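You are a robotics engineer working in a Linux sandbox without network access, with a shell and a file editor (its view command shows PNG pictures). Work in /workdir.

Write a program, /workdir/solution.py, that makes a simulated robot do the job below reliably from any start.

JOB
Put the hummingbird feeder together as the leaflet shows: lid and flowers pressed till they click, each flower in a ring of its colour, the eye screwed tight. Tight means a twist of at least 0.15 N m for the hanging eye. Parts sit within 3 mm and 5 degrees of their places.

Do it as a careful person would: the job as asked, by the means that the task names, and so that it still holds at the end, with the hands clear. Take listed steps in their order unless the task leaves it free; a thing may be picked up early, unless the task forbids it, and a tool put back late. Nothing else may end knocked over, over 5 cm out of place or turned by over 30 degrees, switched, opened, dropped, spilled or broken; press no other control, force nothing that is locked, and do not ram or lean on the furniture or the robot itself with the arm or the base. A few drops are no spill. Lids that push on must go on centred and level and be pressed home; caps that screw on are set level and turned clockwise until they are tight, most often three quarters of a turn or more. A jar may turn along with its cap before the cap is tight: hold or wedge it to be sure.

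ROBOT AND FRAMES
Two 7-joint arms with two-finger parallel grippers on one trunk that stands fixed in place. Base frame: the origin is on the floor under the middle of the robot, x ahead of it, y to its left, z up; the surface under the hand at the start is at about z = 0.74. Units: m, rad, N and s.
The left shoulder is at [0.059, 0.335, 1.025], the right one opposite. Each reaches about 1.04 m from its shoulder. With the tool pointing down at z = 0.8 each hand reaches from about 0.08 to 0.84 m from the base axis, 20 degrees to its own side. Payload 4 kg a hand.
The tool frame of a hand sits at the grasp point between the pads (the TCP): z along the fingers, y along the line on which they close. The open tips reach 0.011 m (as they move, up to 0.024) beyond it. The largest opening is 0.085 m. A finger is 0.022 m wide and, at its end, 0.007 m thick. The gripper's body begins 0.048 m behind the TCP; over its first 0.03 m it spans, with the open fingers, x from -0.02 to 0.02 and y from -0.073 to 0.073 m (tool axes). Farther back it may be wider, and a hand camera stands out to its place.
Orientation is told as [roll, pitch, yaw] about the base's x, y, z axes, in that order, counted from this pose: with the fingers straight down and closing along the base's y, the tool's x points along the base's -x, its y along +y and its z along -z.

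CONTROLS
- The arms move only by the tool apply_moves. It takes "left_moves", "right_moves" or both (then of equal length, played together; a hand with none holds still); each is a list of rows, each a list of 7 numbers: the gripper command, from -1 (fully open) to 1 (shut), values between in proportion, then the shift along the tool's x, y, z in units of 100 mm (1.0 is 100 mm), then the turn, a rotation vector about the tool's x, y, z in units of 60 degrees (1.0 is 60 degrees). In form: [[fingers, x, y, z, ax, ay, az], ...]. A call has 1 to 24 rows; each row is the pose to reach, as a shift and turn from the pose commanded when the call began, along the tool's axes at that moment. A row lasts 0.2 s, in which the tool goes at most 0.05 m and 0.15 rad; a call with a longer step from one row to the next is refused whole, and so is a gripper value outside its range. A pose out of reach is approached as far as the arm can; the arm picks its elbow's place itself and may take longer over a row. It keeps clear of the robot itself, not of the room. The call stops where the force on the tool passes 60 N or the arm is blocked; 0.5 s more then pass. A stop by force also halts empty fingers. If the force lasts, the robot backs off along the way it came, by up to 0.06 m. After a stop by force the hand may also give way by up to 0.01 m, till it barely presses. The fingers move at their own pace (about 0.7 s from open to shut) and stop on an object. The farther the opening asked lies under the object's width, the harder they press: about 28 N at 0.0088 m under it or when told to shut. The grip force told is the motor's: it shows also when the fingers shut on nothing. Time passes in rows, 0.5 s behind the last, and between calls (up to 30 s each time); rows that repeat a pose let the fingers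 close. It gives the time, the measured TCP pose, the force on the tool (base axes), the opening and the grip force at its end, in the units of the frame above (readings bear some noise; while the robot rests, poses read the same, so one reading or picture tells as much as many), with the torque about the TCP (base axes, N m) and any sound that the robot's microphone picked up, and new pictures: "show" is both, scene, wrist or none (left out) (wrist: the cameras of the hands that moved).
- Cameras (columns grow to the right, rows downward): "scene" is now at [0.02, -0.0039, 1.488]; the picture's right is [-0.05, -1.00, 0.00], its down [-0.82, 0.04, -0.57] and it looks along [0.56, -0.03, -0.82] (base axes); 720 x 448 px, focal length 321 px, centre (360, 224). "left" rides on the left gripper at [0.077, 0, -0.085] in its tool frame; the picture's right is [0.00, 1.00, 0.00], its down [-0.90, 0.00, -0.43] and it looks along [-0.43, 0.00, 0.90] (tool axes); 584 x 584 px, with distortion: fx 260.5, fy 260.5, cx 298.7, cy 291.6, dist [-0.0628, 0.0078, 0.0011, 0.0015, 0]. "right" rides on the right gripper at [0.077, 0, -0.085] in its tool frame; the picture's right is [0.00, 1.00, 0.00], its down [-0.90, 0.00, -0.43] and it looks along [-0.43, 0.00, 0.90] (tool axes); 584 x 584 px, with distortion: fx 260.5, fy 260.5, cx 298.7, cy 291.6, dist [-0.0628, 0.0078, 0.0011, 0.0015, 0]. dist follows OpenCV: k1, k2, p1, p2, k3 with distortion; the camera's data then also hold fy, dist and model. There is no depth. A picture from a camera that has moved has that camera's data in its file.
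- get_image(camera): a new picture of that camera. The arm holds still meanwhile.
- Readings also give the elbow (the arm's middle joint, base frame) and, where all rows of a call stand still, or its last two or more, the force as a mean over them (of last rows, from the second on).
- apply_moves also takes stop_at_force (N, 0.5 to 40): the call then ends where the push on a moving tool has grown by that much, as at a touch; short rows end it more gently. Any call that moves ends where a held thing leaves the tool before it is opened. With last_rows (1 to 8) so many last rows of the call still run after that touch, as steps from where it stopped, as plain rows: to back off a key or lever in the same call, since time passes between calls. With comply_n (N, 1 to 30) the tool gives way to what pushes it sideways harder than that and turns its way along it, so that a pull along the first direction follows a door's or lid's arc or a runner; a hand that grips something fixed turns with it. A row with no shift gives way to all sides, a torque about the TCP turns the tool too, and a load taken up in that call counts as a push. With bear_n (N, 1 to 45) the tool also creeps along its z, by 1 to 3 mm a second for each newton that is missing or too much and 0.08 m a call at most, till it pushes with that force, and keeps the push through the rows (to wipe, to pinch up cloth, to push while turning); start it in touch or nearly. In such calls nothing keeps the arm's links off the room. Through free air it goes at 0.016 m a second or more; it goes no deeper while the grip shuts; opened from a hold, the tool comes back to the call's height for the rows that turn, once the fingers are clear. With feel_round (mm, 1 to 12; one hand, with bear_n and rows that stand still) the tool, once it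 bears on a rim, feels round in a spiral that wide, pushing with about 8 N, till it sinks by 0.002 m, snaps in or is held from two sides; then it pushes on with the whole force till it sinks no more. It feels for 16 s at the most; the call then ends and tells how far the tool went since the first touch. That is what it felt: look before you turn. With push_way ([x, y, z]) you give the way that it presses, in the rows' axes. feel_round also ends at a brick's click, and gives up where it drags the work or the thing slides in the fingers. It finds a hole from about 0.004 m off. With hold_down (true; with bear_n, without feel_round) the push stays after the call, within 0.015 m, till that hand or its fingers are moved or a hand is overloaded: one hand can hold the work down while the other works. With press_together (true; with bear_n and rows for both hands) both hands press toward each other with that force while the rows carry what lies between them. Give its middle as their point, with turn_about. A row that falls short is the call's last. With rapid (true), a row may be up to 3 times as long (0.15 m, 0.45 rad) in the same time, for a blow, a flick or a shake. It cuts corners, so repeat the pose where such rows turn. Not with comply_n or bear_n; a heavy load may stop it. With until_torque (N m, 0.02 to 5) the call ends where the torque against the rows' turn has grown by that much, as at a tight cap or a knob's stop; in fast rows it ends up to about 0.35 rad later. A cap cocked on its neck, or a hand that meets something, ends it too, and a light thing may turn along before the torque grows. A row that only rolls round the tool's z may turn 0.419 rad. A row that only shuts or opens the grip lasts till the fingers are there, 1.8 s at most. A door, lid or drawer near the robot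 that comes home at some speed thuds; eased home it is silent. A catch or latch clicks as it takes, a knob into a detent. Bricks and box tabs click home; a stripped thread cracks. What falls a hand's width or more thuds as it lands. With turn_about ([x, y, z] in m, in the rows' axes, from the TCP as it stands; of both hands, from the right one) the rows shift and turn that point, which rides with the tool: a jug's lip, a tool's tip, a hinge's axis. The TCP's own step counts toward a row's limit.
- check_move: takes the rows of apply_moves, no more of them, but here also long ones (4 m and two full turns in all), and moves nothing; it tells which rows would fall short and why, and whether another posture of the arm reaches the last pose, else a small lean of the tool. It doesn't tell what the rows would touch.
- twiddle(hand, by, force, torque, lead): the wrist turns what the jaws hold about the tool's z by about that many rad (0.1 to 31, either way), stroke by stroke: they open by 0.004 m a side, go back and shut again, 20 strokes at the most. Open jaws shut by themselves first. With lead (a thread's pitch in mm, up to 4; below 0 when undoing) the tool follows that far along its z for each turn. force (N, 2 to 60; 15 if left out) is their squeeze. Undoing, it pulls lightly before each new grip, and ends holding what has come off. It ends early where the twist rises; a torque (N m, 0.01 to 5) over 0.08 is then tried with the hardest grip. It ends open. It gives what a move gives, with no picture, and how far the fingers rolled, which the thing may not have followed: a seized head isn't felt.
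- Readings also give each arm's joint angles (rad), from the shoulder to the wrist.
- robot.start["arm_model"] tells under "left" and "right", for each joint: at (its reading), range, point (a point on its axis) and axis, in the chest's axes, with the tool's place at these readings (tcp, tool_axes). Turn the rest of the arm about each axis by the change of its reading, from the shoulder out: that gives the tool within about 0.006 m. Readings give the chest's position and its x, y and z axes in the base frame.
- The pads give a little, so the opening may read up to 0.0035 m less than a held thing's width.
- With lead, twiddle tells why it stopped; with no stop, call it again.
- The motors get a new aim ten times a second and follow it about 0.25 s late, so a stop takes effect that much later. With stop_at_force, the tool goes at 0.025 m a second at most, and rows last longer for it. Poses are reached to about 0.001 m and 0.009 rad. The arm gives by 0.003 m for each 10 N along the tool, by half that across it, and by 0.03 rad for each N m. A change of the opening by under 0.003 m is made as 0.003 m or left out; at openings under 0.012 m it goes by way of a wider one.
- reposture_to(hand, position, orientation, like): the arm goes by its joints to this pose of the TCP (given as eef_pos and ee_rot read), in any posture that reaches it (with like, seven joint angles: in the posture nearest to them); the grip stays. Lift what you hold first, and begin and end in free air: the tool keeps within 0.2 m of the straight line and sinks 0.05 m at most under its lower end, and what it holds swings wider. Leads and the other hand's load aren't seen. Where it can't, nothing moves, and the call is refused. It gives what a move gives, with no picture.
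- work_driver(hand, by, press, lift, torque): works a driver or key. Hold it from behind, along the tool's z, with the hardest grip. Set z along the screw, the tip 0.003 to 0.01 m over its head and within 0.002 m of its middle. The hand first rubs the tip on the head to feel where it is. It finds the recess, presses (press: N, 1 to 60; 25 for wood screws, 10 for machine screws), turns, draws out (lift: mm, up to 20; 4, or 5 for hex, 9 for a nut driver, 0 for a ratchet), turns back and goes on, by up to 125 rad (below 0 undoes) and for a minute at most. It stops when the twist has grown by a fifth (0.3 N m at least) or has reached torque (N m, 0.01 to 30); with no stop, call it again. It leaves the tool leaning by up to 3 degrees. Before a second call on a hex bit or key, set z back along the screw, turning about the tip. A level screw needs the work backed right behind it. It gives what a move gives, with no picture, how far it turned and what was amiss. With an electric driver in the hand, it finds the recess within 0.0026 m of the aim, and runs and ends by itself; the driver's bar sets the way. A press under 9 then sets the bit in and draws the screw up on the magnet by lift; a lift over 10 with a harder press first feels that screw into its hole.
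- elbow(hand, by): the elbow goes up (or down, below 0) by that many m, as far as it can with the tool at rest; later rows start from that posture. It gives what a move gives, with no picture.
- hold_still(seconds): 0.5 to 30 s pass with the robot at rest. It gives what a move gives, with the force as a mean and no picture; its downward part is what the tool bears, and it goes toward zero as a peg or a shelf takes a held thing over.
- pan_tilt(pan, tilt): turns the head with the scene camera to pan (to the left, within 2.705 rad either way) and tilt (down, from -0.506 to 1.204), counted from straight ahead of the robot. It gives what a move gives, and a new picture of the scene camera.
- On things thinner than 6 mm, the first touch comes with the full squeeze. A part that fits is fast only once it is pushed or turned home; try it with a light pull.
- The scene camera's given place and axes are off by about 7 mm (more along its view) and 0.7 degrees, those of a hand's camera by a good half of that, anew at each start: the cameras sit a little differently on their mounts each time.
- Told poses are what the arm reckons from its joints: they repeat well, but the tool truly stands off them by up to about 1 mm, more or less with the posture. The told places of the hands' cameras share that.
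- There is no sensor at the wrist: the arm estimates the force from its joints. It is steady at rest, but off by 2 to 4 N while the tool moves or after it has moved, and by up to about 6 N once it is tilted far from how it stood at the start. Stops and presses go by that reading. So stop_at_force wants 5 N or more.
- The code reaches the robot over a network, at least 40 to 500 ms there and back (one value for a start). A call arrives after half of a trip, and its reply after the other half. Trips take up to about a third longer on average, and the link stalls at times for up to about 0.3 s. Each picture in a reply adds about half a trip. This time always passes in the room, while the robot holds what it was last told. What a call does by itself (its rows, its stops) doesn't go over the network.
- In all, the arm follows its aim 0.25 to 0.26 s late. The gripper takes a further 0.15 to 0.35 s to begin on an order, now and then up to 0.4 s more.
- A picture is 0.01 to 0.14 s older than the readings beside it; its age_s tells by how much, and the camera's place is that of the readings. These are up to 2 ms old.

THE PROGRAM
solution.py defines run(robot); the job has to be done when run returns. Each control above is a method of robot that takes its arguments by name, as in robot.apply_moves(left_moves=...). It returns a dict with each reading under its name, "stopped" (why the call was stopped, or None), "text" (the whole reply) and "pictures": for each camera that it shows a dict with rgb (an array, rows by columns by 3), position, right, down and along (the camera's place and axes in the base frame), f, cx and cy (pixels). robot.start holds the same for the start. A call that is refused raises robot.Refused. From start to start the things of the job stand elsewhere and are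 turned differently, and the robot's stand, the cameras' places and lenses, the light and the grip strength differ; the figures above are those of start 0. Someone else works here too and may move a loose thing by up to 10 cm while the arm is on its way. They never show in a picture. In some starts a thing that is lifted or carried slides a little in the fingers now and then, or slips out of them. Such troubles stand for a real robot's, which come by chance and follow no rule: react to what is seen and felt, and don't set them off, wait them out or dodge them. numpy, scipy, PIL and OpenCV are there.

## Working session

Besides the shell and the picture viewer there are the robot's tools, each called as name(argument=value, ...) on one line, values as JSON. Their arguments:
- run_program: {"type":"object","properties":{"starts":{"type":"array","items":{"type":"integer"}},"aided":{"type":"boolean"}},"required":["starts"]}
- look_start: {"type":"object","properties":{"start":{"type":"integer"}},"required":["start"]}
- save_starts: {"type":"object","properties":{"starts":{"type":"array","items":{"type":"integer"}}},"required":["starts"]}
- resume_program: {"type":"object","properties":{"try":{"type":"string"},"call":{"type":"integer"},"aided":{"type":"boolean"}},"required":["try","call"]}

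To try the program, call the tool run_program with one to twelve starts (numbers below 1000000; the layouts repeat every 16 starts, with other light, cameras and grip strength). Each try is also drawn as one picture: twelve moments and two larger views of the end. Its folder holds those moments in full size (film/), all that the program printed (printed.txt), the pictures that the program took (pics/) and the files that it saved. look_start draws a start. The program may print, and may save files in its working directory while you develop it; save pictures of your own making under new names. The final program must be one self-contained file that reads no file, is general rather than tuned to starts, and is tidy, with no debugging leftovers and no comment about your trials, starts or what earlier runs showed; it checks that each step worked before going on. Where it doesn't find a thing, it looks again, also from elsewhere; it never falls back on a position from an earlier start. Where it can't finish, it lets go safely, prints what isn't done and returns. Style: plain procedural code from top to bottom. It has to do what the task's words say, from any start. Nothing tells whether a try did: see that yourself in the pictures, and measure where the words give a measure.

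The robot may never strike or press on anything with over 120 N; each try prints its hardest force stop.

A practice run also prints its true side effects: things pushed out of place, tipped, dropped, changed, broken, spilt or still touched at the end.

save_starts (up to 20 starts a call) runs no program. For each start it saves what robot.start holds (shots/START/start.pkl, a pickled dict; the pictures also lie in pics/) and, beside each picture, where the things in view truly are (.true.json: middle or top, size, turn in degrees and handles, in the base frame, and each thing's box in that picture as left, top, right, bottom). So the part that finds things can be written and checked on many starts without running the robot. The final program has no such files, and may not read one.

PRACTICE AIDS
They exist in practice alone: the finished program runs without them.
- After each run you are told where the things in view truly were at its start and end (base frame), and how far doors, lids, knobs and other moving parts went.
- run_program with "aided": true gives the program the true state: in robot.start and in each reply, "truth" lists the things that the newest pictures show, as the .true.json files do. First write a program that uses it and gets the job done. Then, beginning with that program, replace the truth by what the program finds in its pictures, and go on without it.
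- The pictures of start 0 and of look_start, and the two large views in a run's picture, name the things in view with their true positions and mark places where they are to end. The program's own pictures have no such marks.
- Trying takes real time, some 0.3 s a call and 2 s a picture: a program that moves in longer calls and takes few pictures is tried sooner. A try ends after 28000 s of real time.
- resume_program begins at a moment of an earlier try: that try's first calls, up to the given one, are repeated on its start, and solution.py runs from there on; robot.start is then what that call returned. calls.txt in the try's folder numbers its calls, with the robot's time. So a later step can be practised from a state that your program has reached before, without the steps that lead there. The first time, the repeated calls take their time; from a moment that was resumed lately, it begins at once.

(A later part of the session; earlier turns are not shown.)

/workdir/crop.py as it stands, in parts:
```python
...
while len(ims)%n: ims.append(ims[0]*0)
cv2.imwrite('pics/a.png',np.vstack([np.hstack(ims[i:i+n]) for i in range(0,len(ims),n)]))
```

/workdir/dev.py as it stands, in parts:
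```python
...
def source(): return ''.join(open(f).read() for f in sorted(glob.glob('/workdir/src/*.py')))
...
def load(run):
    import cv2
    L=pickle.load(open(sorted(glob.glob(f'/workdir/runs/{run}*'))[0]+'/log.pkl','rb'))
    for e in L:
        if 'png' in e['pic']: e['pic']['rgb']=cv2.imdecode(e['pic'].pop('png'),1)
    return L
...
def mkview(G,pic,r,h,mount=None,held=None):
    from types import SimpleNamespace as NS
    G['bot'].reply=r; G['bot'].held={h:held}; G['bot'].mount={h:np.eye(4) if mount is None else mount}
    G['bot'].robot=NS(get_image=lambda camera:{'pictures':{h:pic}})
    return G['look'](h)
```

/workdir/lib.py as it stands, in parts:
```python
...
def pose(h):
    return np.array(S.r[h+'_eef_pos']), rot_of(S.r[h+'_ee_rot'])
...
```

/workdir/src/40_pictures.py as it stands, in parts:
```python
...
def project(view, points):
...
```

run_program(starts=[0,1,2,3,4,5,6,7,8,9,10,11])

```text
start 0: the program ran to its end; ended at 2738 s after 1168 calls; force stops 0; side effects: none; picture: runs/042_start0/film.png
truly, at the start (base frame, m): feeder dish middle [0.507, 0.003, 0.8], turned -112.0 degrees; perch ring middle [0.556, -0.292, 0.746], turned -13.0 degrees; spacer tube middle [0.72, 0.039, 0.757], turned -150.0 degrees; ant moat middle [0.758, -0.244, 0.752], turned 132.0 degrees; red feeder lid middle [0.423, 0.205, 0.752], turned -12.0 degrees; yellow feeder flower middle [0.707, -0.045, 0.752], turned -5.0 degrees; white feeder flower middle [0.62, 0.186, 0.752], turned -42.0 degrees; yellow feeder flower middle [0.652, -0.054, 0.752], turned 109.0 degrees; white feeder flower middle [0.57, 0.258, 0.752], turned 76.0 degrees; yellow feeder flower middle [0.659, 0.313, 0.752], turned 57.0 degrees; white feeder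 flower middle [0.742, -0.16, 0.752], turned -108.0 degrees; hanging eye middle [0.501, -0.127, 0.749], turned -176.0 degrees; flower rack middle [0.71, 0.17, 0.748], turned -90.0 degrees; thumb nut middle [0.6, -0.5, 0.747], turned -90.0 degrees; leaflet middle [0.929, -0.04, 0.873], turned -90.0 degrees
truly, at the end (base frame, m): feeder dish middle [0.593, 0.03, 0.8], turned -114.0 degrees; perch ring middle [0.594, 0.03, 0.782], turned -122.0 degrees; spacer tube middle [0.546, 0.011, 0.793], turned 174.0 degrees; ant moat middle [0.758, -0.244, 0.752], turned 132.0 degrees; red feeder lid middle [0.593, 0.03, 0.778], turned 117.0 degrees; yellow feeder flower middle [0.57, 0.074, 0.777], turned -67.0 degrees; white feeder flower middle [0.543, 0.032, 0.777], turned -45.0 degrees; yellow feeder flower middle [0.566, -0.012, 0.777], turned 179.0 degrees; white feeder flower middle [0.62, 0.072, 0.777], turned -76.0 degrees; yellow feeder flower middle [0.643, 0.028, 0.777], turned 54.0 degrees; white feeder flower middle [0.616, -0.015, 0.777], turned 10.0 degrees; hanging eye middle [0.501, -0.127, 0.749], turned -176.0 degrees; lamp crown middle [0.5, -0.525, 0.776], turned -90.0 degrees
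8 troubles; stress FAILED, Not done spacer drops left 2

start 1: the program ran to its end; ended at 2849 s after 1428 calls; force stops 0; side effects: none; picture: runs/042_start1/film.png
truly, at the start (base frame, m): feeder dish middle [0.469, -0.045, 0.8], turned 148.0 degrees; perch ring middle [0.463, -0.291, 0.746], turned -156.0 degrees; spacer tube middle [0.705, -0.129, 0.757], turned -175.0 degrees; ant moat middle [0.683, -0.255, 0.752], turned 85.0 degrees; red feeder lid middle [0.466, 0.231, 0.752], turned 65.0 degrees; yellow feeder flower middle [0.636, -0.021, 0.752], turned -9.0 degrees; white feeder flower middle [0.677, 0.348, 0.752], turned -173.0 degrees; yellow feeder flower middle [0.653, -0.183, 0.752], turned -21.0 degrees; white feeder flower middle [0.616, 0.266, 0.752], turned -153.0 degrees; yellow feeder flower middle [0.563, 0.096, 0.752], turned -35.0 degrees; white feeder flower middle [0.684, 0.024, 0.752], turned 155.0 degrees; hanging eye middle [0.68, -0.079, 0.749], turned 69.0 degrees; flower rack middle [0.71, 0.17, 0.748], turned -90.0 degrees
truly, at the end (base frame, m): feeder dish middle [0.506, -0.017, 0.8], turned 147.0 degrees; perch ring middle [0.508, -0.017, 0.782], turned -180.0 degrees; ant moat middle [0.506, -0.016, 0.837], turned 59.0 degrees; red feeder lid middle [0.506, -0.017, 0.778], turned 179.0 degrees; yellow feeder flower middle [0.531, -0.061, 0.777], turned 110.0 degrees; white feeder flower middle [0.481, -0.06, 0.777], turned -145.0 degrees; yellow feeder flower middle [0.532, 0.026, 0.777], turned -95.0 degrees; white feeder flower middle [0.556, -0.018, 0.777], turned -153.0 degrees; yellow feeder flower middle [0.456, -0.016, 0.777], turned -52.0 degrees; white feeder flower middle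 [0.482, 0.027, 0.777], turned 95.0 degrees; hanging eye middle [0.68, -0.079, 0.749], turned 69.0 degrees; lamp crown middle [0.5, -0.525, 0.776], turned -90.0 degrees
13 troubles; stress FAILED, Not done moat drops left 0

start 2: the program ran to its end; ended at 1977 s after 944 calls; force stops 0; side effects: none; picture: runs/042_start2/film.png
truly, at the start (base frame, m): feeder dish middle [0.488, -0.02, 0.8], turned -107.0 degrees; perch ring middle [0.367, -0.265, 0.746], turned 99.0 degrees; spacer tube middle [0.642, -0.112, 0.757], turned -8.0 degrees; ant moat middle [0.641, -0.214, 0.752], turned -129.0 degrees; red feeder lid middle [0.546, 0.243, 0.752], turned -26.0 degrees; yellow feeder flower middle [0.684, 0.299, 0.752], turned 151.0 degrees; white feeder flower middle [0.588, 0.103, 0.752], turned -91.0 degrees; yellow feeder flower middle [0.733, 0.063, 0.752], turned -79.0 degrees; white feeder flower middle [0.702, 0.383, 0.752], turned 63.0 degrees; yellow feeder flower middle [0.61, 0.0, 0.752], turned 71.0 degrees; white feeder flower middle [0.67, 0.056, 0.752], turned 147.0 degrees; hanging eye middle [0.76, -0.274, 0.749], turned 128.0 degrees; flower rack middle [0.71, 0.17, 0.748], turned -90.0 degrees
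truly, at the end (base frame, m): feeder dish middle [0.493, -0.069, 0.8], turned -106.0 degrees; perch ring middle [0.493, -0.07, 0.782], turned 76.0 degrees; spacer tube middle [0.493, -0.069, 0.808], turned -8.0 degrees; ant moat middle [0.493, -0.069, 0.837], turned 87.0 degrees; red feeder lid middle [0.493, -0.069, 0.778], turned 76.0 degrees; yellow feeder flower middle [0.529, -0.103, 0.777], turned 107.0 degrees; white feeder flower middle [0.457, -0.034, 0.777], turned -135.0 degrees; yellow feeder flower middle [0.505, -0.02, 0.777], turned 159.0 degrees; white feeder flower middle [0.541, -0.055, 0.777], turned -100.0 degrees; yellow feeder flower middle [0.445, -0.083, 0.777], turned 72.0 degrees; white feeder flower middle [0.481, -0.117, 0.777], turned -122.0 degrees; hanging eye middle [0.76, -0.274, 0.749], turned 128.0 degrees; lamp crown middle [0.5, -0.525, 0.776], turned -90.0 degrees
5 troubles; stress complete moat drops left 0

start 3: the program ran to its end; ended at 2325 s after 1140 calls; force stops 0; side effects: none; picture: runs/042_start3/film.png
truly, at the start (base frame, m): feeder dish middle [0.508, 0.119, 0.8], turned -80.0 degrees; perch ring middle [0.463, -0.171, 0.746], turned 65.0 degrees; spacer tube middle [0.68, 0.153, 0.757], turned 29.0 degrees; ant moat middle [0.671, -0.199, 0.752], turned 154.0 degrees; red feeder lid middle [0.408, 0.312, 0.752], turned -16.0 degrees; yellow feeder flower middle [0.682, 0.008, 0.752], turned -43.0 degrees; white feeder flower middle [0.796, 0.271, 0.752], turned -105.0 degrees; yellow feeder flower middle [0.627, 0.281, 0.752], turned -79.0 degrees; white feeder flower middle [0.707, 0.105, 0.752], turned -168.0 degrees; yellow feeder flower middle [0.627, 0.137, 0.752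], turned 81.0 degrees; white feeder flower middle [0.636, 0.088, 0.752], turned -150.0 degrees; hanging eye middle [0.73, -0.283, 0.749], turned 154.0 degrees; flower rack middle [0.71, 0.27, 0.748], turned -90.0 degrees
truly, at the end (base frame, m): feeder dish middle [0.59, 0.078, 0.8], turned -81.0 degrees; perch ring middle [0.591, 0.077, 0.782], turned -120.0 degrees; ant moat middle [0.59, 0.078, 0.837], turned -176.0 degrees; red feeder lid middle [0.59, 0.078, 0.778], turned 119.0 degrees; yellow feeder flower middle [0.64, 0.077, 0.777], turned 151.0 degrees; white feeder flower middle [0.614, 0.034, 0.777], turned -1.0 degrees; yellow feeder flower middle [0.566, 0.122, 0.777], turned -170.0 degrees; white feeder flower middle [0.54, 0.079, 0.777], turned -124.0 degrees; yellow feeder flower middle [0.564, 0.035, 0.777], turned 147.0 degrees; white feeder flower middle [0.616, 0.121, 0.777], turned 104.0 degrees; hanging eye middle [0.563, 0.099, 0.796], turned 178.0 degrees; lamp crown middle [0.5, -0.425, 0.776], turned -90.0 degrees; lamp tank middle [0.55, -0.62, 0.831], turned -90.0 degrees
7 troubles; stress FAILED, Not done eye drops left 3

start 4: the program ran to its end; ended at 1819 s after 758 calls; force stops 0; side effects: none; picture: runs/042_start4/film.png
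truly, at the start (base frame, m): feeder dish middle [0.5, -0.03, 0.8], turned 115.0 degrees; perch ring middle [0.56, -0.287, 0.746], turned 174.0 degrees; spacer tube middle [0.773, -0.4, 0.757], turned -82.0 degrees; ant moat middle [0.763, -0.17, 0.752], turned 51.0 degrees; red feeder lid middle [0.408, 0.244, 0.752], turned -110.0 degrees; yellow feeder flower middle [0.798, 0.193, 0.752], turned 21.0 degrees; white feeder flower middle [0.635, 0.057, 0.752], turned -21.0 degrees; yellow feeder flower middle [0.718, -0.027, 0.752], turned -91.0 degrees; white feeder flower middle [0.778, -0.076, 0.752], turned -56.0 degrees; yellow feeder flower middle [0.699, 0.353, 0.752], turned -40.0 degrees; white feeder flower middle [0.599, 0.253, 0.752], turned -163.0 degrees; hanging eye middle [0.683, -0.096, 0.749], turned 91.0 degrees; flower rack middle [0.71, 0.17, 0.748], turned -90.0 degrees; lamp crown middle [0.5, -0.525, 0.776], turned -90.0 degrees; thumb nut middle [0.6, -0.5, 0.747], turned -90.0 degrees
truly, at the end (base frame, m): feeder dish middle [0.545, -0.051, 0.8], turned 115.0 degrees; perch ring middle [0.56, -0.287, 0.746], turned 174.0 degrees; spacer tube middle [0.773, -0.4, 0.757], turned -82.0 degrees; ant moat middle [0.763, -0.17, 0.752], turned 51.0 degrees; red feeder lid middle [0.545, -0.051, 0.778], turned 15.0 degrees; yellow feeder flower middle [0.533, -0.1, 0.777], turned 82.0 degrees; white feeder flower middle [0.635, 0.057, 0.752], turned -21.0 degrees; yellow feeder flower middle [0.51, -0.016, 0.777], turned -49.0 degrees; white feeder flower middle [0.778, -0.076, 0.752], turned -56.0 degrees; yellow feeder flower middle [0.593, -0.038, 0.777], turned -24.0 degrees; white feeder flower middle [0.599, 0.253, 0.752], turned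 -163.0 degrees; hanging eye middle [0.683, -0.096, 0.749], turned 91.0 degrees; lamp crown middle [0.5, -0.525, 0.776], turned -90.0 degrees
8 troubles; stress complete yellow flower drops left 0

start 5: the program ran to its end; ended at 2567 s after 1152 calls; force stops 0; side effects: hum eye was dropped, not set down; picture: runs/042_start5/film.png
truly, at the start (base frame, m): feeder dish middle [0.455, 0.044, 0.8], turned 113.0 degrees; perch ring middle [0.559, -0.199, 0.746], turned 69.0 degrees; spacer tube middle [0.577, -0.017, 0.757], turned -80.0 degrees; ant moat middle [0.774, -0.243, 0.752], turned 5.0 degrees; red feeder lid middle [0.531, 0.253, 0.752], turned -170.0 degrees; yellow feeder flower middle [0.669, 0.071, 0.752], turned 84.0 degrees; white feeder flower middle [0.758, 0.143, 0.752], turned -109.0 degrees; yellow feeder flower middle [0.796, 0.368, 0.752], turned -124.0 degrees; white feeder flower middle [0.614, 0.095, 0.752], turned 76.0 degrees; yellow feeder flower middle [0.681, 0.233, 0.757], turned -92.0 degrees; white feeder flower middle [0.76, -0.065, 0.752], turned 25.0 degrees; hanging eye middle [0.645, -0.021, 0.749], turned 122.0 degrees; lamp crown middle [0.5, -0.425, 0.776], turned -90.0 degrees; thumb nut middle [0.6, -0.4, 0.747], turned -90.0 degrees; thumb nut middle [0.6, -0.47, 0.747], turned -90.0 degrees; sooty cracked globe middle [0.71, -0.46, 0.795], turned -90.0 degrees
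truly, at the end (base frame, m): feeder dish middle [0.416, 0.03, 0.8], turned 112.0 degrees; perch ring middle [0.417, 0.029, 0.782], turned 177.0 degrees; ant moat middle [0.416, 0.03, 0.837], turned 3.0 degrees; red feeder lid middle [0.416, 0.03, 0.778], turned -61.0 degrees; yellow feeder flower middle [0.442, 0.073, 0.777], turned -37.0 degrees; white feeder flower middle [0.392, 0.073, 0.777], turned -171.0 degrees; yellow feeder flower middle [0.44, -0.014, 0.777], turned -168.0 degrees; white feeder flower middle [0.39, -0.013, 0.777], turned 121.0 degrees; yellow feeder flower middle [0.366, 0.03, 0.777], turned -78.0 degrees; white feeder flower middle [0.466, 0.029, 0.777], turned 174.0 degrees; hanging eye middle [0.416, 0.03, 0.873], turned -172.0 degrees; lamp crown middle [0.5, -0.425, 0.776], turned -90.0 degrees; lamp tank middle [0.55, -0.62, 0.831], turned -90.0 degrees
7 troubles; stress complete eye drops left 0

start 6: the program ran to its end; ended at 2390 s after 1099 calls; force stops 0; side effects: none; picture: runs/042_start6/film.png
truly, at the start (base frame, m): feeder dish middle [0.466, 0.143, 0.8], turned -137.0 degrees; perch ring middle [0.513, -0.079, 0.746], turned -92.0 degrees; spacer tube middle [0.732, 0.066, 0.757], turned 161.0 degrees; ant moat middle [0.751, -0.203, 0.752], turned -64.0 degrees; red feeder lid middle [0.509, 0.418, 0.752], turned -138.0 degrees; yellow feeder flower middle [0.604, 0.56, 0.752], turned -179.0 degrees; white feeder flower middle [0.685, 0.202, 0.752], turned 156.0 degrees; yellow feeder flower middle [0.772, 0.184, 0.752], turned -93.0 degrees; white feeder flower middle [0.787, 0.139, 0.752], turned -82.0 degrees; yellow feeder flower middle [0.757, 0.01, 0.752], turned 141.0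 degrees; white feeder flower middle [0.724, 0.147, 0.752], turned -132.0 degrees; hanging eye middle [0.625, 0.131, 0.749], turned -45.0 degrees; flower rack middle [0.71, 0.37, 0.748], turned -90.0 degrees; lamp crown middle [0.5, -0.325, 0.776], turned -90.0 degrees; thumb nut middle [0.6, -0.3, 0.747], turned -90.0 degrees; leaflet middle [0.929, 0.16, 0.873], turned -90.0 degrees
truly, at the end (base frame, m): feeder dish middle [0.406, 0.204, 0.8], turned -139.0 degrees; perch ring middle [0.407, 0.201, 0.799], turned -30.0 degrees; ant moat middle [0.406, 0.204, 0.837], turned -34.0 degrees; red feeder lid middle [0.406, 0.204, 0.778], turned -31.0 degrees; yellow feeder flower middle [0.449, 0.178, 0.777], turned 150.0 degrees; white feeder flower middle [0.405, 0.154, 0.777], turned -141.0 degrees; yellow feeder flower middle [0.407, 0.254, 0.777], turned -139.0 degrees; white feeder flower middle [0.363, 0.23, 0.777], turned -84.0 degrees; yellow feeder flower middle [0.362, 0.18, 0.777], turned 168.0 degrees; white feeder flower middle [0.45, 0.228, 0.777], turned 91.0 degrees; hanging eye middle [0.456, 0.141, 0.758], turned 37.0 degrees; lamp tank middle [0.55, -0.52, 0.831], turned -90.0 degrees; lamp crown middle [0.5, -0.325, 0.776], turned -90.0 degrees; clear globe middle [0.505, -0.69, 0.795], turned -90.0 degrees
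6 troubles; stress FAILED, Not done eye drops left 3

start 7: the program ran to its end; ended at 2255 s after 1072 calls; force stops 0; side effects: none; picture: runs/042_start7/film.png
truly, at the start (base frame, m): feeder dish middle [0.555, -0.04, 0.8], turned -90.0 degrees; perch ring middle [0.382, -0.26, 0.746], turned 113.0 degrees; spacer tube middle [0.755, -0.145, 0.757], turned 150.0 degrees; ant moat middle [0.695, 0.037, 0.752], turned -13.0 degrees; red feeder lid middle [0.376, 0.124, 0.752], turned 2.0 degrees; yellow feeder flower middle [0.781, 0.058, 0.752], turned -83.0 degrees; white feeder flower middle [0.677, -0.056, 0.752], turned 116.0 degrees; yellow feeder flower middle [0.52, 0.115, 0.752], turned -107.0 degrees; white feeder flower middle [0.593, 0.095, 0.752], turned 87.0 degrees; yellow feeder flower middle [0.696, 0.277, 0.752], turned 16.0 degrees; white feeder flower middle [0.704, -0.122, 0.752], turned -179.0 degrees; hanging eye middle [0.731, -0.251, 0.749], turned -167.0 degrees; flower rack middle [0.71, 0.17, 0.748], turned -90.0 degrees
truly, at the end (base frame, m): feeder dish middle [0.617, -0.158, 0.8], turned -91.0 degrees; perch ring middle [0.618, -0.159, 0.782], turned 29.0 degrees; spacer tube middle [0.617, -0.157, 0.808], turned 157.0 degrees; ant moat middle [0.618, -0.158, 0.837], turned -11.0 degrees; red feeder lid middle [0.617, -0.158, 0.778], turned 149.0 degrees; yellow feeder flower middle [0.617, -0.208, 0.777], turned -9.0 degrees; white feeder flower middle [0.574, -0.182, 0.777], turned 131.0 degrees; yellow feeder flower middle [0.574, -0.132, 0.777], turned -178.0 degrees; white feeder flower middle [0.618, -0.108, 0.777], turned -2.0 degrees; yellow feeder flower middle [0.661, -0.133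, 0.777], turned -135.0 degrees; white feeder flower middle [0.66, -0.183, 0.777], turned -29.0 degrees; hanging eye middle [0.731, -0.251, 0.749], turned -167.0 degrees; lamp crown middle [0.5, -0.525, 0.776], turned -90.0 degrees
9 troubles; stress complete moat drops left 0

start 8: the program ran to its end; ended at 2175 s after 1057 calls; force stops 0; side effects: none; picture: runs/042_start8/film.png
truly, at the start (base frame, m): feeder dish middle [0.529, -0.051, 0.8], turned -92.0 degrees; perch ring middle [0.525, -0.3, 0.746], turned -97.0 degrees; spacer tube middle [0.721, -0.264, 0.757], turned 94.0 degrees; ant moat middle [0.704, -0.375, 0.752], turned 118.0 degrees; red feeder lid middle [0.434, 0.133, 0.752], turned 167.0 degrees; yellow feeder flower middle [0.731, 0.312, 0.752], turned -4.0 degrees; white feeder flower middle [0.688, -0.038, 0.752], turned -165.0 degrees; yellow feeder flower middle [0.815, 0.213, 0.752], turned 110.0 degrees; white feeder flower middle [0.767, -0.136, 0.752], turned 163.0 degrees; yellow feeder flower middle [0.686, 0.051, 0.752], turned 60.0 degrees; white feeder flower middle [0.61, 0.224, 0.752], turned -26.0 degrees; hanging eye middle [0.699, -0.16, 0.749], turned -105.0 degrees; flower rack middle [0.71, 0.17, 0.748], turned -90.0 degrees; lamp crown middle [0.5, -0.525, 0.776], turned -90.0 degrees; thumb nut middle [0.6, -0.5, 0.747], turned -90.0 degrees
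truly, at the end (base frame, m): feeder dish middle [0.703, -0.019, 0.8], turned -94.0 degrees; perch ring middle [0.703, -0.019, 0.782], turned 162.0 degrees; spacer tube middle [0.672, -0.035, 0.797], turned 130.0 degrees; ant moat middle [0.704, -0.375, 0.752], turned 118.0 degrees; red feeder lid middle [0.703, -0.019, 0.778], turned -78.0 degrees; yellow feeder flower middle [0.713, -0.068, 0.777], turned -84.0 degrees; white feeder flower middle [0.666, -0.053, 0.777], turned 176.0 degrees; yellow feeder flower middle [0.74, 0.014, 0.777], turned -27.0 degrees; white feeder flower middle [0.692, 0.029, 0.777], turned 101.0 degrees; yellow feeder flower middle [0.655, -0.004, 0.777], turned 56.0 degrees; white feeder flower middle [0.75, -0.035, 0.777], turned -44.0 degrees; hanging eye middle [0.699, -0.16, 0.749], turned -105.0 degrees; lamp crown middle [0.5, -0.525, 0.776], turned -90.0 degrees
6 troubles; stress FAILED, Not done spacer drops left 3

start 9: the program ran to its end; ended at 2121 s after 990 calls; force stops 0; side effects: none; picture: runs/042_start9/film.png
truly, at the start (base frame, m): feeder dish middle [0.591, -0.061, 0.8], turned 12.0 degrees; perch ring middle [0.505, -0.298, 0.746], turned -61.0 degrees; spacer tube middle [0.671, -0.202, 0.757], turned -151.0 degrees; ant moat middle [0.766, -0.002, 0.752], turned 168.0 degrees; red feeder lid middle [0.417, 0.259, 0.752], turned -92.0 degrees; yellow feeder flower middle [0.465, -0.063, 0.752], turned -86.0 degrees; white feeder flower middle [0.591, 0.147, 0.752], turned 13.0 degrees; yellow feeder flower middle [0.782, -0.156, 0.752], turned 6.0 degrees; white feeder flower middle [0.631, 0.327, 0.752], turned 46.0 degrees; yellow feeder flower middle [0.526, 0.118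, 0.752], turned -162.0 degrees; white feeder flower middle [0.759, 0.302, 0.752], turned -84.0 degrees; hanging eye middle [0.762, -0.322, 0.749], turned 106.0 degrees; flower rack middle [0.71, 0.17, 0.748], turned -90.0 degrees; thumb nut middle [0.6, -0.5, 0.747], turned -90.0 degrees; lamp crown middle [0.5, -0.525, 0.776], turned -90.0 degrees
truly, at the end (base frame, m): feeder dish middle [0.621, -0.029, 0.8], turned 12.0 degrees; perch ring middle [0.621, -0.028, 0.782], turned 75.0 degrees; spacer tube middle [0.621, -0.029, 0.808], turned -124.0 degrees; ant moat middle [0.621, -0.029, 0.837], turned 154.0 degrees; red feeder lid middle [0.621, -0.029, 0.778], turned -165.0 degrees; yellow feeder flower middle [0.572, -0.042, 0.777], turned -57.0 degrees; white feeder flower middle [0.585, 0.007, 0.777], turned -41.0 degrees; yellow feeder flower middle [0.656, -0.064, 0.777], turned 126.0 degrees; white feeder flower middle [0.608, -0.077, 0.777], turned 61.0 degrees; yellow feeder flower middle [0.634, 0.019, 0.777], turned 79.0 degrees; white feeder flower middle [0.669, -0.016, 0.777], turned 171.0 degrees; hanging eye middle [0.762, -0.322, 0.749], turned 106.0 degrees; lamp crown middle [0.5, -0.525, 0.776], turned -90.0 degrees
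8 troubles; stress complete moat drops left 0

start 10: the program ran to its end; ended at 3230 s after 1413 calls; force stops 0; side effects: none; picture: runs/042_start10/film.png
truly, at the start (base frame, m): feeder dish middle [0.488, -0.07, 0.8], turned 111.0 degrees; perch ring middle [0.558, -0.321, 0.746], turned -93.0 degrees; spacer tube middle [0.724, -0.014, 0.757], turned 152.0 degrees; ant moat middle [0.752, -0.22, 0.752], turned 50.0 degrees; red feeder lid middle [0.495, 0.254, 0.752], turned -42.0 degrees; yellow feeder flower middle [0.599, 0.074, 0.752], turned -148.0 degrees; white feeder flower middle [0.7, 0.334, 0.752], turned -91.0 degrees; yellow feeder flower middle [0.7, -0.078, 0.752], turned 164.0 degrees; white feeder flower middle [0.676, 0.0, 0.752], turned -2.0 degrees; yellow feeder flower middle [0.71, 0.063, 0.752], turned 104.0 degrees; white feeder flower middle [0.723, -0.145, 0.752], turned -108.0 degrees; hanging eye middle [0.726, -0.319, 0.749], turned 139.0 degrees; flower rack middle [0.71, 0.17, 0.748], turned -90.0 degrees; lamp crown middle [0.5, -0.525, 0.776], turned -90.0 degrees; thumb nut middle [0.6, -0.5, 0.747], turned -90.0 degrees; thumb nut middle [0.6, -0.57, 0.747], turned -90.0 degrees
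truly, at the end (base frame, m): feeder dish middle [0.474, -0.051, 0.8], turned 110.0 degrees; perch ring middle [0.474, -0.052, 0.782], turned -76.0 degrees; spacer tube middle [0.474, -0.051, 0.808], turned 134.0 degrees; ant moat middle [0.474, -0.051, 0.837], turned 56.0 degrees; red feeder lid middle [0.474, -0.051, 0.778], turned 44.0 degrees; yellow feeder flower middle [0.426, -0.037, 0.777], turned -164.0 degrees; white feeder flower middle [0.522, -0.065, 0.777], turned -107.0 degrees; yellow feeder flower middle [0.51, -0.017, 0.777], turned 88.0 degrees; white feeder flower middle [0.462, -0.003, 0.777], turned -108.0 degrees; yellow feeder flower middle [0.486, -0.1, 0.777], turned -167.0 degrees; white feeder flower middle [0.438, -0.086, 0.777], turned -49.0 degrees; hanging eye middle [0.727, -0.32, 0.749], turned 139.0 degrees; lamp crown middle [0.5, -0.525, 0.776], turned -90.0 degrees
12 troubles; stress FAILED, Not done moat drops left 0

start 11: the program ran to its end; ended at 1534 s after 711 calls; force stops 0; side effects: none; picture: runs/042_start11/film.png
truly, at the start (base frame, m): feeder dish middle [0.438, -0.022, 0.8], turned -72.0 degrees; perch ring middle [0.489, -0.25, 0.746], turned 99.0 degrees; spacer tube middle [0.613, -0.049, 0.757], turned 5.0 degrees; ant moat middle [0.747, -0.043, 0.752], turned 101.0 degrees; red feeder lid middle [0.506, 0.19, 0.752], turned 179.0 degrees; yellow feeder flower middle [0.678, 0.372, 0.752], turned 70.0 degrees; white feeder flower middle [0.575, 0.346, 0.752], turned -176.0 degrees; yellow feeder flower middle [0.617, 0.0, 0.752], turned -55.0 degrees; white feeder flower middle [0.802, 0.231, 0.752], turned -22.0 degrees; yellow feeder flower middle [0.688, 0.058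, 0.752], turned 65.0 degrees; white feeder flower middle [0.677, -0.001, 0.752], turned 152.0 degrees; hanging eye middle [0.763, -0.218, 0.749], turned 105.0 degrees; flower rack middle [0.71, 0.17, 0.748], turned -90.0 degrees; thumb nut middle [0.6, -0.5, 0.747], turned -90.0 degrees; lamp crown middle [0.5, -0.525, 0.776], turned -90.0 degrees
truly, at the end (base frame, m): feeder dish middle [0.48, 0.056, 0.8], turned -75.0 degrees; perch ring middle [0.489, -0.25, 0.746], turned 99.0 degrees; spacer tube middle [0.613, -0.049, 0.757], turned 5.0 degrees; ant moat middle [0.747, -0.043, 0.752], turned 101.0 degrees; red feeder lid middle [0.48, 0.056, 0.778], turned 161.0 degrees; yellow feeder flower middle [0.518, 0.089, 0.777], turned -69.0 degrees; white feeder flower middle [0.575, 0.346, 0.752], turned -176.0 degrees; yellow feeder flower middle [0.49, 0.007, 0.777], turned 144.0 degrees; white feeder flower middle [0.802, 0.231, 0.752], turned -22.0 degrees; yellow feeder flower middle [0.433, 0.072, 0.777], turned 56.0 degrees; white feeder flower middle [0.677, -0.001, 0.752], turned 152.0 degrees; hanging eye middle [0.763, -0.218, 0.749], turned 105.0 degrees; lamp crown middle [0.5, -0.525, 0.776], turned -90.0 degrees
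6 troubles; stress complete yellow flower drops left 0
```

```bash
cd /workdir; cat > tail.sh <<'E'
#!/bin/bash
# tail.sh RUN_startN [width] : the log from the first drop on, condensed
sed -n '/DROP/,$p' /workdir/runs/$1/log.txt | grep -v "match \|askew\|^  width\|  again\|FINAL\|^cpu\|  held \|  aim " | sed 's/stopped in row [0-9]* ([a-z]* hand)://; s/{.stop_at_force.: \([0-9]*\)}/f\1/; s/ F \[[^]]*\]//' | cut -c1-${2:-130}
E
chmod +x tail.sh; for s in 5 ; do echo "=== $s"; ./tail.sh 042_start$s; done
```

```text
=== 5
  DROP ('eye', 'over', 0.12687040625240942, -0.3186340669551804) [ 0.4856 -0.0847  0.9196]
    #614 1324.8 apply r p [0.4853, -0.0846, 0.9195] w 0.0119 0.1   {'heard': 'thud'}
Trouble: the eye slipped out of the right hand.
== #616 t=1328 eye
  survey  [('eye', 0.48, -0.09)]
  on feeder False 111111
  examine True eye at [ 0.485 -0.084  0.764] tilt 0 turn -59
  pick right b120 l0  0.006
  DROP ('eye', 'over', 0.09626799016952871, 0.7255242857745312) [0.5493 0.0092 0.9189]
    #671 1454.0 apply r p [0.5493, 0.0091, 0.9191] w 0.0109 0.0   {'heard': 'thud'}
Trouble: the eye slipped out of the right hand.
== #673 t=1457 eye
  survey  [('eye', 0.58, 0.08)]
  on feeder False 111111
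  PINCH [0.3937 0.0002 0.777 ] 0.005
  examine True eye at [0.578 0.077 0.75 ] tilt 108 turn 96
  SHIFT -163
  PINCH [0.4566 0.0409 0.852 ] 0.007
Trouble: the eye lay too near the feeder.
== #747 t=1625 eye
  survey  [('eye', 0.58, 0.08)]
  on feeder False 111111
  examine True eye at [0.578 0.077 0.75 ] tilt 108 turn 97
  pick left b-173 l0  0.026
  DROP ('eye', 'over', 0.06143710700057119, 1.1026476542620354) [0.4749 0.0131 0.9196]
Trouble: the eye slipped out of the right hand.
== #830 t=1826 eye
  survey  [('eye', 0.51, -0.02)]
  on feeder False 111111
  examine True eye at [ 0.502 -0.009  0.789] tilt 108 turn 31
  pick right b-58 l0 ROUGH 0.032
Trouble: the eye lay awkwardly.
    #886 1962.3 apply r p [0.5994, -0.0002, 0.7758] w 0.0258 32.1 f6  FORCE 
    #887 1963.7 apply r p [0.5999, -0.0001, 0.7755] w 0.0258 31.8 f6  FORCE 
== #889 t=1967 eye
  survey  [('eye', 0.6, 0.0)]
  on feeder False 111111
  examine True eye at [0.601 0.001 0.75 ] tilt 108 turn 94
  pick right b-176 l0  0.026
     CARRY FAILED left False [0.4499 0.0494 1.0029] [0.3391 0.0472 0.92  ] b-179 l0 b-14 l0 [-0.499, 0.902, -0.623, 2.04, -1.307, 
  DROP ('eye', 'over', 0.12557045273821346, -1.4419852379956621) [0.4299 0.1532 0.9206]
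    #962 2150.9 apply l p [0.4296, 0.1528, 0.9207] w 0.0119 0.1   {'heard': 'thud'}
Trouble: the eye slipped out of the left hand.
== #964 t=2154 eye
  survey  [('eye', 0.3, 0.19)]
  on feeder False 111111
  examine True eye at [0.299 0.188 0.764] tilt 0 turn -15
  pick left b-15 l0  0.006
    #1029 2295.2 apply l p [0.414, 0.0267, 0.9052] w 0.0054 30.2 f7  FORCE 
  lower above 0.5
    #1034 2308.6 apply r p [0.4142, -0.0259, 0.8112] w 0.0428 0.8 f7  FORCE 
    #1060 2373.7 apply l p [0.4127, 0.0292, 0.9032] w 0.0061 30.8 {'until_torque': 0.35}  the torque grew by the amount asked 
    #1090 2433.5 apply l p [0.4128, 0.0294, 0.9014] w 0.0061 30.7 {'until_torque': 0.35}  the torque grew by the amount asked 
    #1106 2470.6 apply l p [0.4146, 0.0309, 0.9006] w 0.0061 31.0 {'until_torque': 0.35}  the torque grew by the amount asked 
    #1128 2518.5 apply l p [0.4131, 0.0289, 0.8983] w 0.0061 30.3 {'until_torque': 0.35}  the torque grew by the amount asked 
  strokes 13 |0.21 |0.03 |0.17 |-0.01 STOP 0.17 0.13 0.27 0.19 0.24 0.19 0.18 0.17 0.05 0.08 0.13 0.01 |0.28 |0.01 |0.18 STOP 0.20
  on feeder eye at [0.416 0.031 0.872] tilt 0 turn 69 111111
The eye is in place.
stress complete eye drops left 0
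```

```bash
cd /workdir && ls runs/042_start5 | grep -v state_; cat runs/042_start5/printed.txt | head; sed -n '883,890p' runs/042_start5/calls.txt | cut -c1-200; for s in 0 8 3 6; do echo "=== $s"; ./tail.sh 042_start$s 120; done
```

```text
calls.txt
film
film.png
log.pkl
log.txt
pics
printed.txt
solution.py
trace.pkl
7 troubles; stress complete eye drops left 0
883 1952.7 s apply_moves
884 1954.0 s apply_moves
885 1959.9 s apply_moves
886 1962.3 s apply_moves
887 1963.7 s apply_moves
888 1965.4 s apply_moves
889 1967.3 s apply_moves
890 1969.0 s apply_moves
=== 0
  DROP ('spacer', 'over', 0.06517370257652012, 1.4849462012360712) [ 0.5103 -0.0644  0.9204]
    #442 946.2 apply l p [0.51, -0.0645, 0.9206] w 0.0232 0.0   {'heard': 'thud'}
Trouble: the spacer slipped out of the left hand.
== #444 t=950 spacer
  survey  [('eye', 0.5, -0.13), ('spacer', 0.5, -0.44), ('moat', 0.76, -0.24), ('spacer', 0.65, -0.02)]
  on feeder False 111111
  examine True spacer at [ 0.669 -0.036  0.749] tilt 90 turn 34
  pick left b128 l-16  0.018
Trouble: the left hand didn't get the spacer.
== #497 t=1086 spacer
  survey  [('eye', 0.5, -0.13), ('spacer', 0.5, -0.44), ('moat', 0.76, -0.25), ('spacer', 0.66, -0.02)]
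  on feeder False 111111
  examine True spacer at [ 0.678 -0.034  0.749] tilt 90 turn 41
  pick right b131 l0  0.018
     CARRY FAILED left False [0.44   0.0416 1.003 ] [ 0.3974 -0.024   0.92  ] b169 l2 b13 l38 [-0.461, 0.962, -0.649, 1.
      REFUSED reposture_to it found no way there; nothing moved {'position': [0.4, -0.02, 1.0], 'like': [0.65, 0.53, -0.
     CARRY FAILED left False [0.44   0.0416 1.003 ] [ 0.4228 -0.0722  0.92  ] b169 l2 b13 l38 [-0.461, 0.962, -0.649, 1.
      REFUSED reposture_to it found no way there; nothing moved {'position': [0.42, -0.07, 1.0], 'like': [0.75, 0.61, -0
     CARRY FAILED left False [0.44   0.0416 1.003 ] [0.3983 0.0304 0.92  ] b169 l2 b13 l38 [-0.461, 0.962, -0.649, 1.888
  DROP ('spacer', 'over', 0.0428890307615333, -0.47412710834469407) [0.4702 0.0302 0.9194]
    #568 1269.5 apply l p [0.4699, 0.0302, 0.9196] w 0.0239 0.1   {'heard': 'thud'}
Trouble: the spacer slipped out of the left hand.
== #570 t=1273 spacer
  survey  [('eye', 0.5, -0.13), ('moat', 0.76, -0.24)]
  on feeder False 111111
  examine False spacer at [ 0.459 -0.017  0.758] tilt 0 turn 0
  survey {'wide': False} [('eye', 0.5, -0.13), ('spacer', 0.5, -0.44), ('moat', 0.76, -0.25)]
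  examine False spacer at [ 0.497 -0.44   0.758] tilt 0 turn 0
  survey {'wide': True} [('eye', 0.5, -0.13), ('moat', 0.76, -0.25)]
  SHIFT 5
  PINCH [0.5107 0.0026 0.852 ] 0.007
Trouble: no spacer is to be seen.
== #687 t=1565 spacer
  survey  [('eye', 0.5, -0.13), ('spacer', 0.5, -0.44), ('moat', 0.76, -0.25)]
  on feeder False 111211
  examine False spacer at [ 0.498 -0.441  0.758] tilt 0 turn 0
  survey {'wide': False} [('eye', 0.5, -0.13), ('spacer', 0.5, -0.44), ('moat', 0.76, -0.24)]
  survey {'wide': True} [('eye', 0.5, -0.13), ('moat', 0.76, -0.25)]
  SHIFT 187
  PINCH [0.555  0.0077 0.852 ] 0.007
Trouble: no spacer is to be seen.
== #804 t=1841 spacer
  survey  [('eye', 0.5, -0.13), ('spacer', 0.5, -0.44), ('moat', 0.76, -0.25)]
  on feeder False 111111
  examine False spacer at [ 0.459 -0.016  0.758] tilt 0 turn 0
  examine False spacer at [ 0.497 -0.44   0.758] tilt 0 turn 0
  survey {'wide': False} [('eye', 0.5, -0.13), ('spacer', 0.5, -0.44), ('moat', 0.76, -0.24)]
  survey {'wide': True} [('eye', 0.5, -0.13), ('moat', 0.76, -0.25)]
  SHIFT 87
  PINCH [0.5113 0.0033 0.852 ] 0.007
Trouble: no spacer is to be seen.
== #928 t=2139 spacer
  survey  [('eye', 0.5, -0.13), ('spacer', 0.5, -0.44), ('moat', 0.76, -0.25)]
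  on feeder False 111111
  examine False spacer at [ 0.497 -0.44   0.758] tilt 0 turn 0
  survey {'wide': False} [('eye', 0.5, -0.13), ('spacer', 0.5, -0.44), ('moat', 0.76, -0.25)]
  survey {'wide': True} [('eye', 0.5, -0.13), ('moat', 0.76, -0.25)]
  SHIFT 321
  PINCH [0.5133 0.0483 0.852 ] 0.007
Trouble: no spacer is to be seen.
== #1040 t=2425 spacer
  survey  [('eye', 0.5, -0.13), ('spacer', 0.5, -0.44), ('moat', 0.76, -0.24)]
  on feeder False 111111
  examine False spacer at [ 0.496 -0.44   0.758] tilt 0 turn 0
  survey {'wide': False} [('eye', 0.5, -0.13), ('spacer', 0.5, -0.44), ('spacer', 0.58, -0.48), ('moat', 0.76, -0.25)]
  examine False spacer at [ 0.583 -0.483  0.758] tilt 0 turn 0
  survey {'wide': True} [('eye', 0.5, -0.13), ('moat', 0.76, -0.25)]
  SHIFT 11
  PINCH [0.5478 0.0207 0.852 ] 0.007
Trouble: no spacer is to be seen.
stress FAILED, Not done spacer drops left 2
=== 8
  DROP ('spacer', 'over', 0.03695343752423304, 0.5462322047811794) [ 0.4901 -0.0593  0.9186]
    #450 860.2 apply r p [0.4899, -0.0591, 0.9187] w 0.0239 0.0   {'heard': 'thud'}
Trouble: the spacer slipped out of the right hand.
== #452 t=863 spacer
  survey  [('spacer', 0.5, -0.44), ('eye', 0.7, -0.16), ('moat', 0.7, -0.38)]
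  on feeder False 111211
  examine False spacer at [ 0.498 -0.083  0.758] tilt 0 turn 0
  examine False spacer at [ 0.495 -0.437  0.758] tilt 0 turn 0
  survey {'wide': False} [('eye', 0.7, -0.16), ('moat', 0.7, -0.38)]
  survey {'wide': True} [('moat', 0.7, -0.37), ('eye', 0.7, -0.16)]
  SHIFT 38
  PINCH [ 0.5355 -0.0533  0.852 ] 0.007
Trouble: no spacer is to be seen.
== #570 t=1110 spacer
  survey  [('eye', 0.7, -0.16), ('moat', 0.7, -0.38)]
  on feeder False 111211
  examine False spacer at [ 0.533 -0.056  0.758] tilt 0 turn 0
  survey {'wide': False} [('spacer', 0.49, -0.44), ('eye', 0.7, -0.16), ('moat', 0.7, -0.38)]
  examine False spacer at [ 0.494 -0.438  0.758] tilt 0 turn 0
  survey {'wide': True} [('moat', 0.7, -0.37), ('eye', 0.7, -0.16), ('spacer', 0.62, 0.04)]
  examine False spacer at [0.618 0.038 0.758] tilt 0 turn 0
  SHIFT 53
  PINCH [ 0.5712 -0.0253  0.852 ] 0.007
Trouble: no spacer is to be seen.
== #692 t=1383 spacer
  survey  [('eye', 0.7, -0.16), ('moat', 0.7, -0.38)]
  on feeder False 111211
  survey {'wide': False} [('eye', 0.7, -0.16), ('moat', 0.7, -0.38)]
  survey {'wide': True} [('moat', 0.7, -0.37), ('eye', 0.7, -0.16)]
  SHIFT -46
  PINCH [0.5981 0.01   0.852 ] 0.007
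Trouble: no spacer is to be seen.
== #796 t=1607 spacer
  survey  [('spacer', 0.5, -0.44), ('eye', 0.7, -0.16), ('moat', 0.7, -0.38)]
  on feeder False 111211
  examine False spacer at [ 0.592 -0.052  0.758] tilt 0 turn 0
  examine False spacer at [ 0.496 -0.438  0.758] tilt 0 turn 0
  survey {'wide': False} [('spacer', 0.5, -0.44), ('eye', 0.7, -0.16), ('moat', 0.7, -0.38)]
  survey {'wide': True} [('moat', 0.7, -0.37), ('eye', 0.7, -0.16)]
  SHIFT 328
  PINCH [ 0.6288 -0.0222  0.852 ] 0.007
Trouble: no spacer is to be seen.
== #922 t=1888 spacer
  survey  [('spacer', 0.49, -0.44), ('eye', 0.71, -0.16), ('moat', 0.7, -0.38)]
  on feeder False 111211
  examine False spacer at [ 0.63  -0.077  0.758] tilt 0 turn 0
  examine False spacer at [ 0.494 -0.438  0.758] tilt 0 turn 0
  survey {'wide': False} [('spacer', 0.49, -0.44), ('eye', 0.7, -0.16), ('moat', 0.7, -0.38)]
  survey {'wide': True} [('moat', 0.7, -0.37), ('eye', 0.7, -0.16)]
  SHIFT 38
  PINCH [ 0.6674 -0.0468  0.852 ] 0.007
    #1052 2163.6 apply r p [0.702, -0.0196, 0.8984] w 0.0189 0.1   {'right hand out of reach, approached as far as the a
Trouble: no spacer is to be seen.
    #1053 2164.4 apply r p [0.701, -0.0205, 0.9081] w 0.0189 0.0   {'right hand out of reach, approached as far as the a
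stress FAILED, Not done spacer drops left 3
=== 3
  DROP ('eye', 'over', 0.03172023267527367, -0.6243745619143513) [0.4851 0.1425 0.9195]
Trouble: the eye slipped out of the left hand.
== #597 t=1116 eye
  survey  []
  on feeder False 111111
  survey {'wide': False} []
  survey {'wide': True} []
  SHIFT -60
  PINCH [0.5104 0.1231 0.852 ] 0.007
Trouble: no eye is to be seen.
== #709 t=1358 eye
  survey  []
  on feeder False 111111
  survey {'wide': False} []
  survey {'wide': True} []
  SHIFT 119
  PINCH [0.5326 0.0845 0.852 ] 0.007
Trouble: no eye is to be seen.
== #815 t=1598 eye
  survey  []
  on feeder False 111111
  survey {'wide': False} []
  survey {'wide': True} []
  SHIFT 29
  PINCH [0.5102 0.1235 0.852 ] 0.007
Trouble: no eye is to be seen.
== #927 t=1839 eye
  survey  []
  on feeder False 111111
  survey {'wide': False} []
  survey {'wide': True} []
  SHIFT 273
  PINCH [0.5495 0.1455 0.852 ] 0.007
Trouble: no eye is to be seen.
== #1031 t=2076 eye
  survey  []
  on feeder False 111111
  survey {'wide': False} []
  survey {'wide': True} []
  SHIFT -32
  PINCH [0.5504 0.1009 0.852 ] 0.007
Trouble: no eye is to be seen.
stress FAILED, Not done eye drops left 3
=== 6
  DROP ('eye', 'over', 0.03924888813644983, 0.49441952050811544) [0.4959 0.114  0.9195]
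Trouble: the eye slipped out of the right hand.
== #529 t=1058 eye
  survey  []
  on feeder False 111111
  survey {'wide': False} []
  survey {'wide': True} []
  SHIFT 114
  PINCH [0.4701 0.142  0.852 ] 0.007
Trouble: no eye is to be seen.
== #644 t=1320 eye
  survey  []
  on feeder False 111111
  survey {'wide': False} []
  survey {'wide': True} []
  SHIFT 287
  PINCH [0.4503 0.1889 0.852 ] 0.007
Trouble: no eye is to be seen.
== #755 t=1581 eye
  survey  []
  on feeder False 111111
  survey {'wide': False} [('eye', 0.51, 0.08)]
  examine False eye at [0.513 0.08  0.764] tilt 0 turn 0
  survey {'wide': True} []
  SHIFT 216
  PINCH [0.4627 0.1484 0.852 ] 0.007
Trouble: no eye is to be seen.
== #867 t=1852 eye
  survey  []
  on feeder False 111111
  survey {'wide': False} []
  survey {'wide': True} []
  SHIFT 426
  PINCH [0.4255 0.1236 0.852 ] 0.007
Trouble: no eye is to be seen.
== #984 t=2121 eye
  survey  []
  on feeder False 111111
  survey {'wide': False} []
  survey {'wide': True} [('eye', 0.51, 0.11)]
  examine False eye at [0.506 0.109 0.764] tilt 0 turn 0
  SHIFT 138
  PINCH [0.4422 0.1672 0.852 ] 0.007
Trouble: no eye is to be seen.
stress FAILED, Not done eye drops left 3
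```

```bash
cd /workdir && cat > lastviews.py <<'E'
# lastviews.py tag nth RUN... : the two close views (slant, top) of the nth-from-last look with that tag, cropped round the feeder
import sys,cv2
from dev import *
exec(source())
ims=[]
for a in sys.argv[2:]:
    run_,n=(a.split(':')+['1'])[:2]; L=load(run_)
    idx=[i for i,e in enumerate(L) if sys.argv[1] in e['tag']]; i=idx[-2*int(n)+1]
    for e in (L[i],L[i-1]):
        v=mkview(globals(),e['pic'],e['r'],e['h'],e.get('mount'))
        u=project(v,np.append(mkview(globals(),L[i]['pic'],L[i]['r'],e['h'],e.get('mount')).pose[:2,3],0.785)); R=int(os.environ.get('R',125))
        im=cv2.getRectSubPix(e['pic']['rgb'],(2*R,2*R),tuple(map(float,u)))[::-1,::-1,::-1]
        im=cv2.resize(im,(340,340),interpolation=cv2.INTER_CUBIC); cv2.putText(im,f"{run_} {i}",(3,332),0,0.5,(255,255,0),1); ims.append(im)
while len(ims)%4: ims.append(ims[0]*0)
cv2.imwrite('pics/a.png',np.vstack([np.hstack(ims[i:i+4]) for i in range(0,len(ims),4)]))
E
python3 lastviews.py confirm 042_start0 042_start8 042_start3 042_start6 042_start1 042_start10
```

```text
(no output)
```

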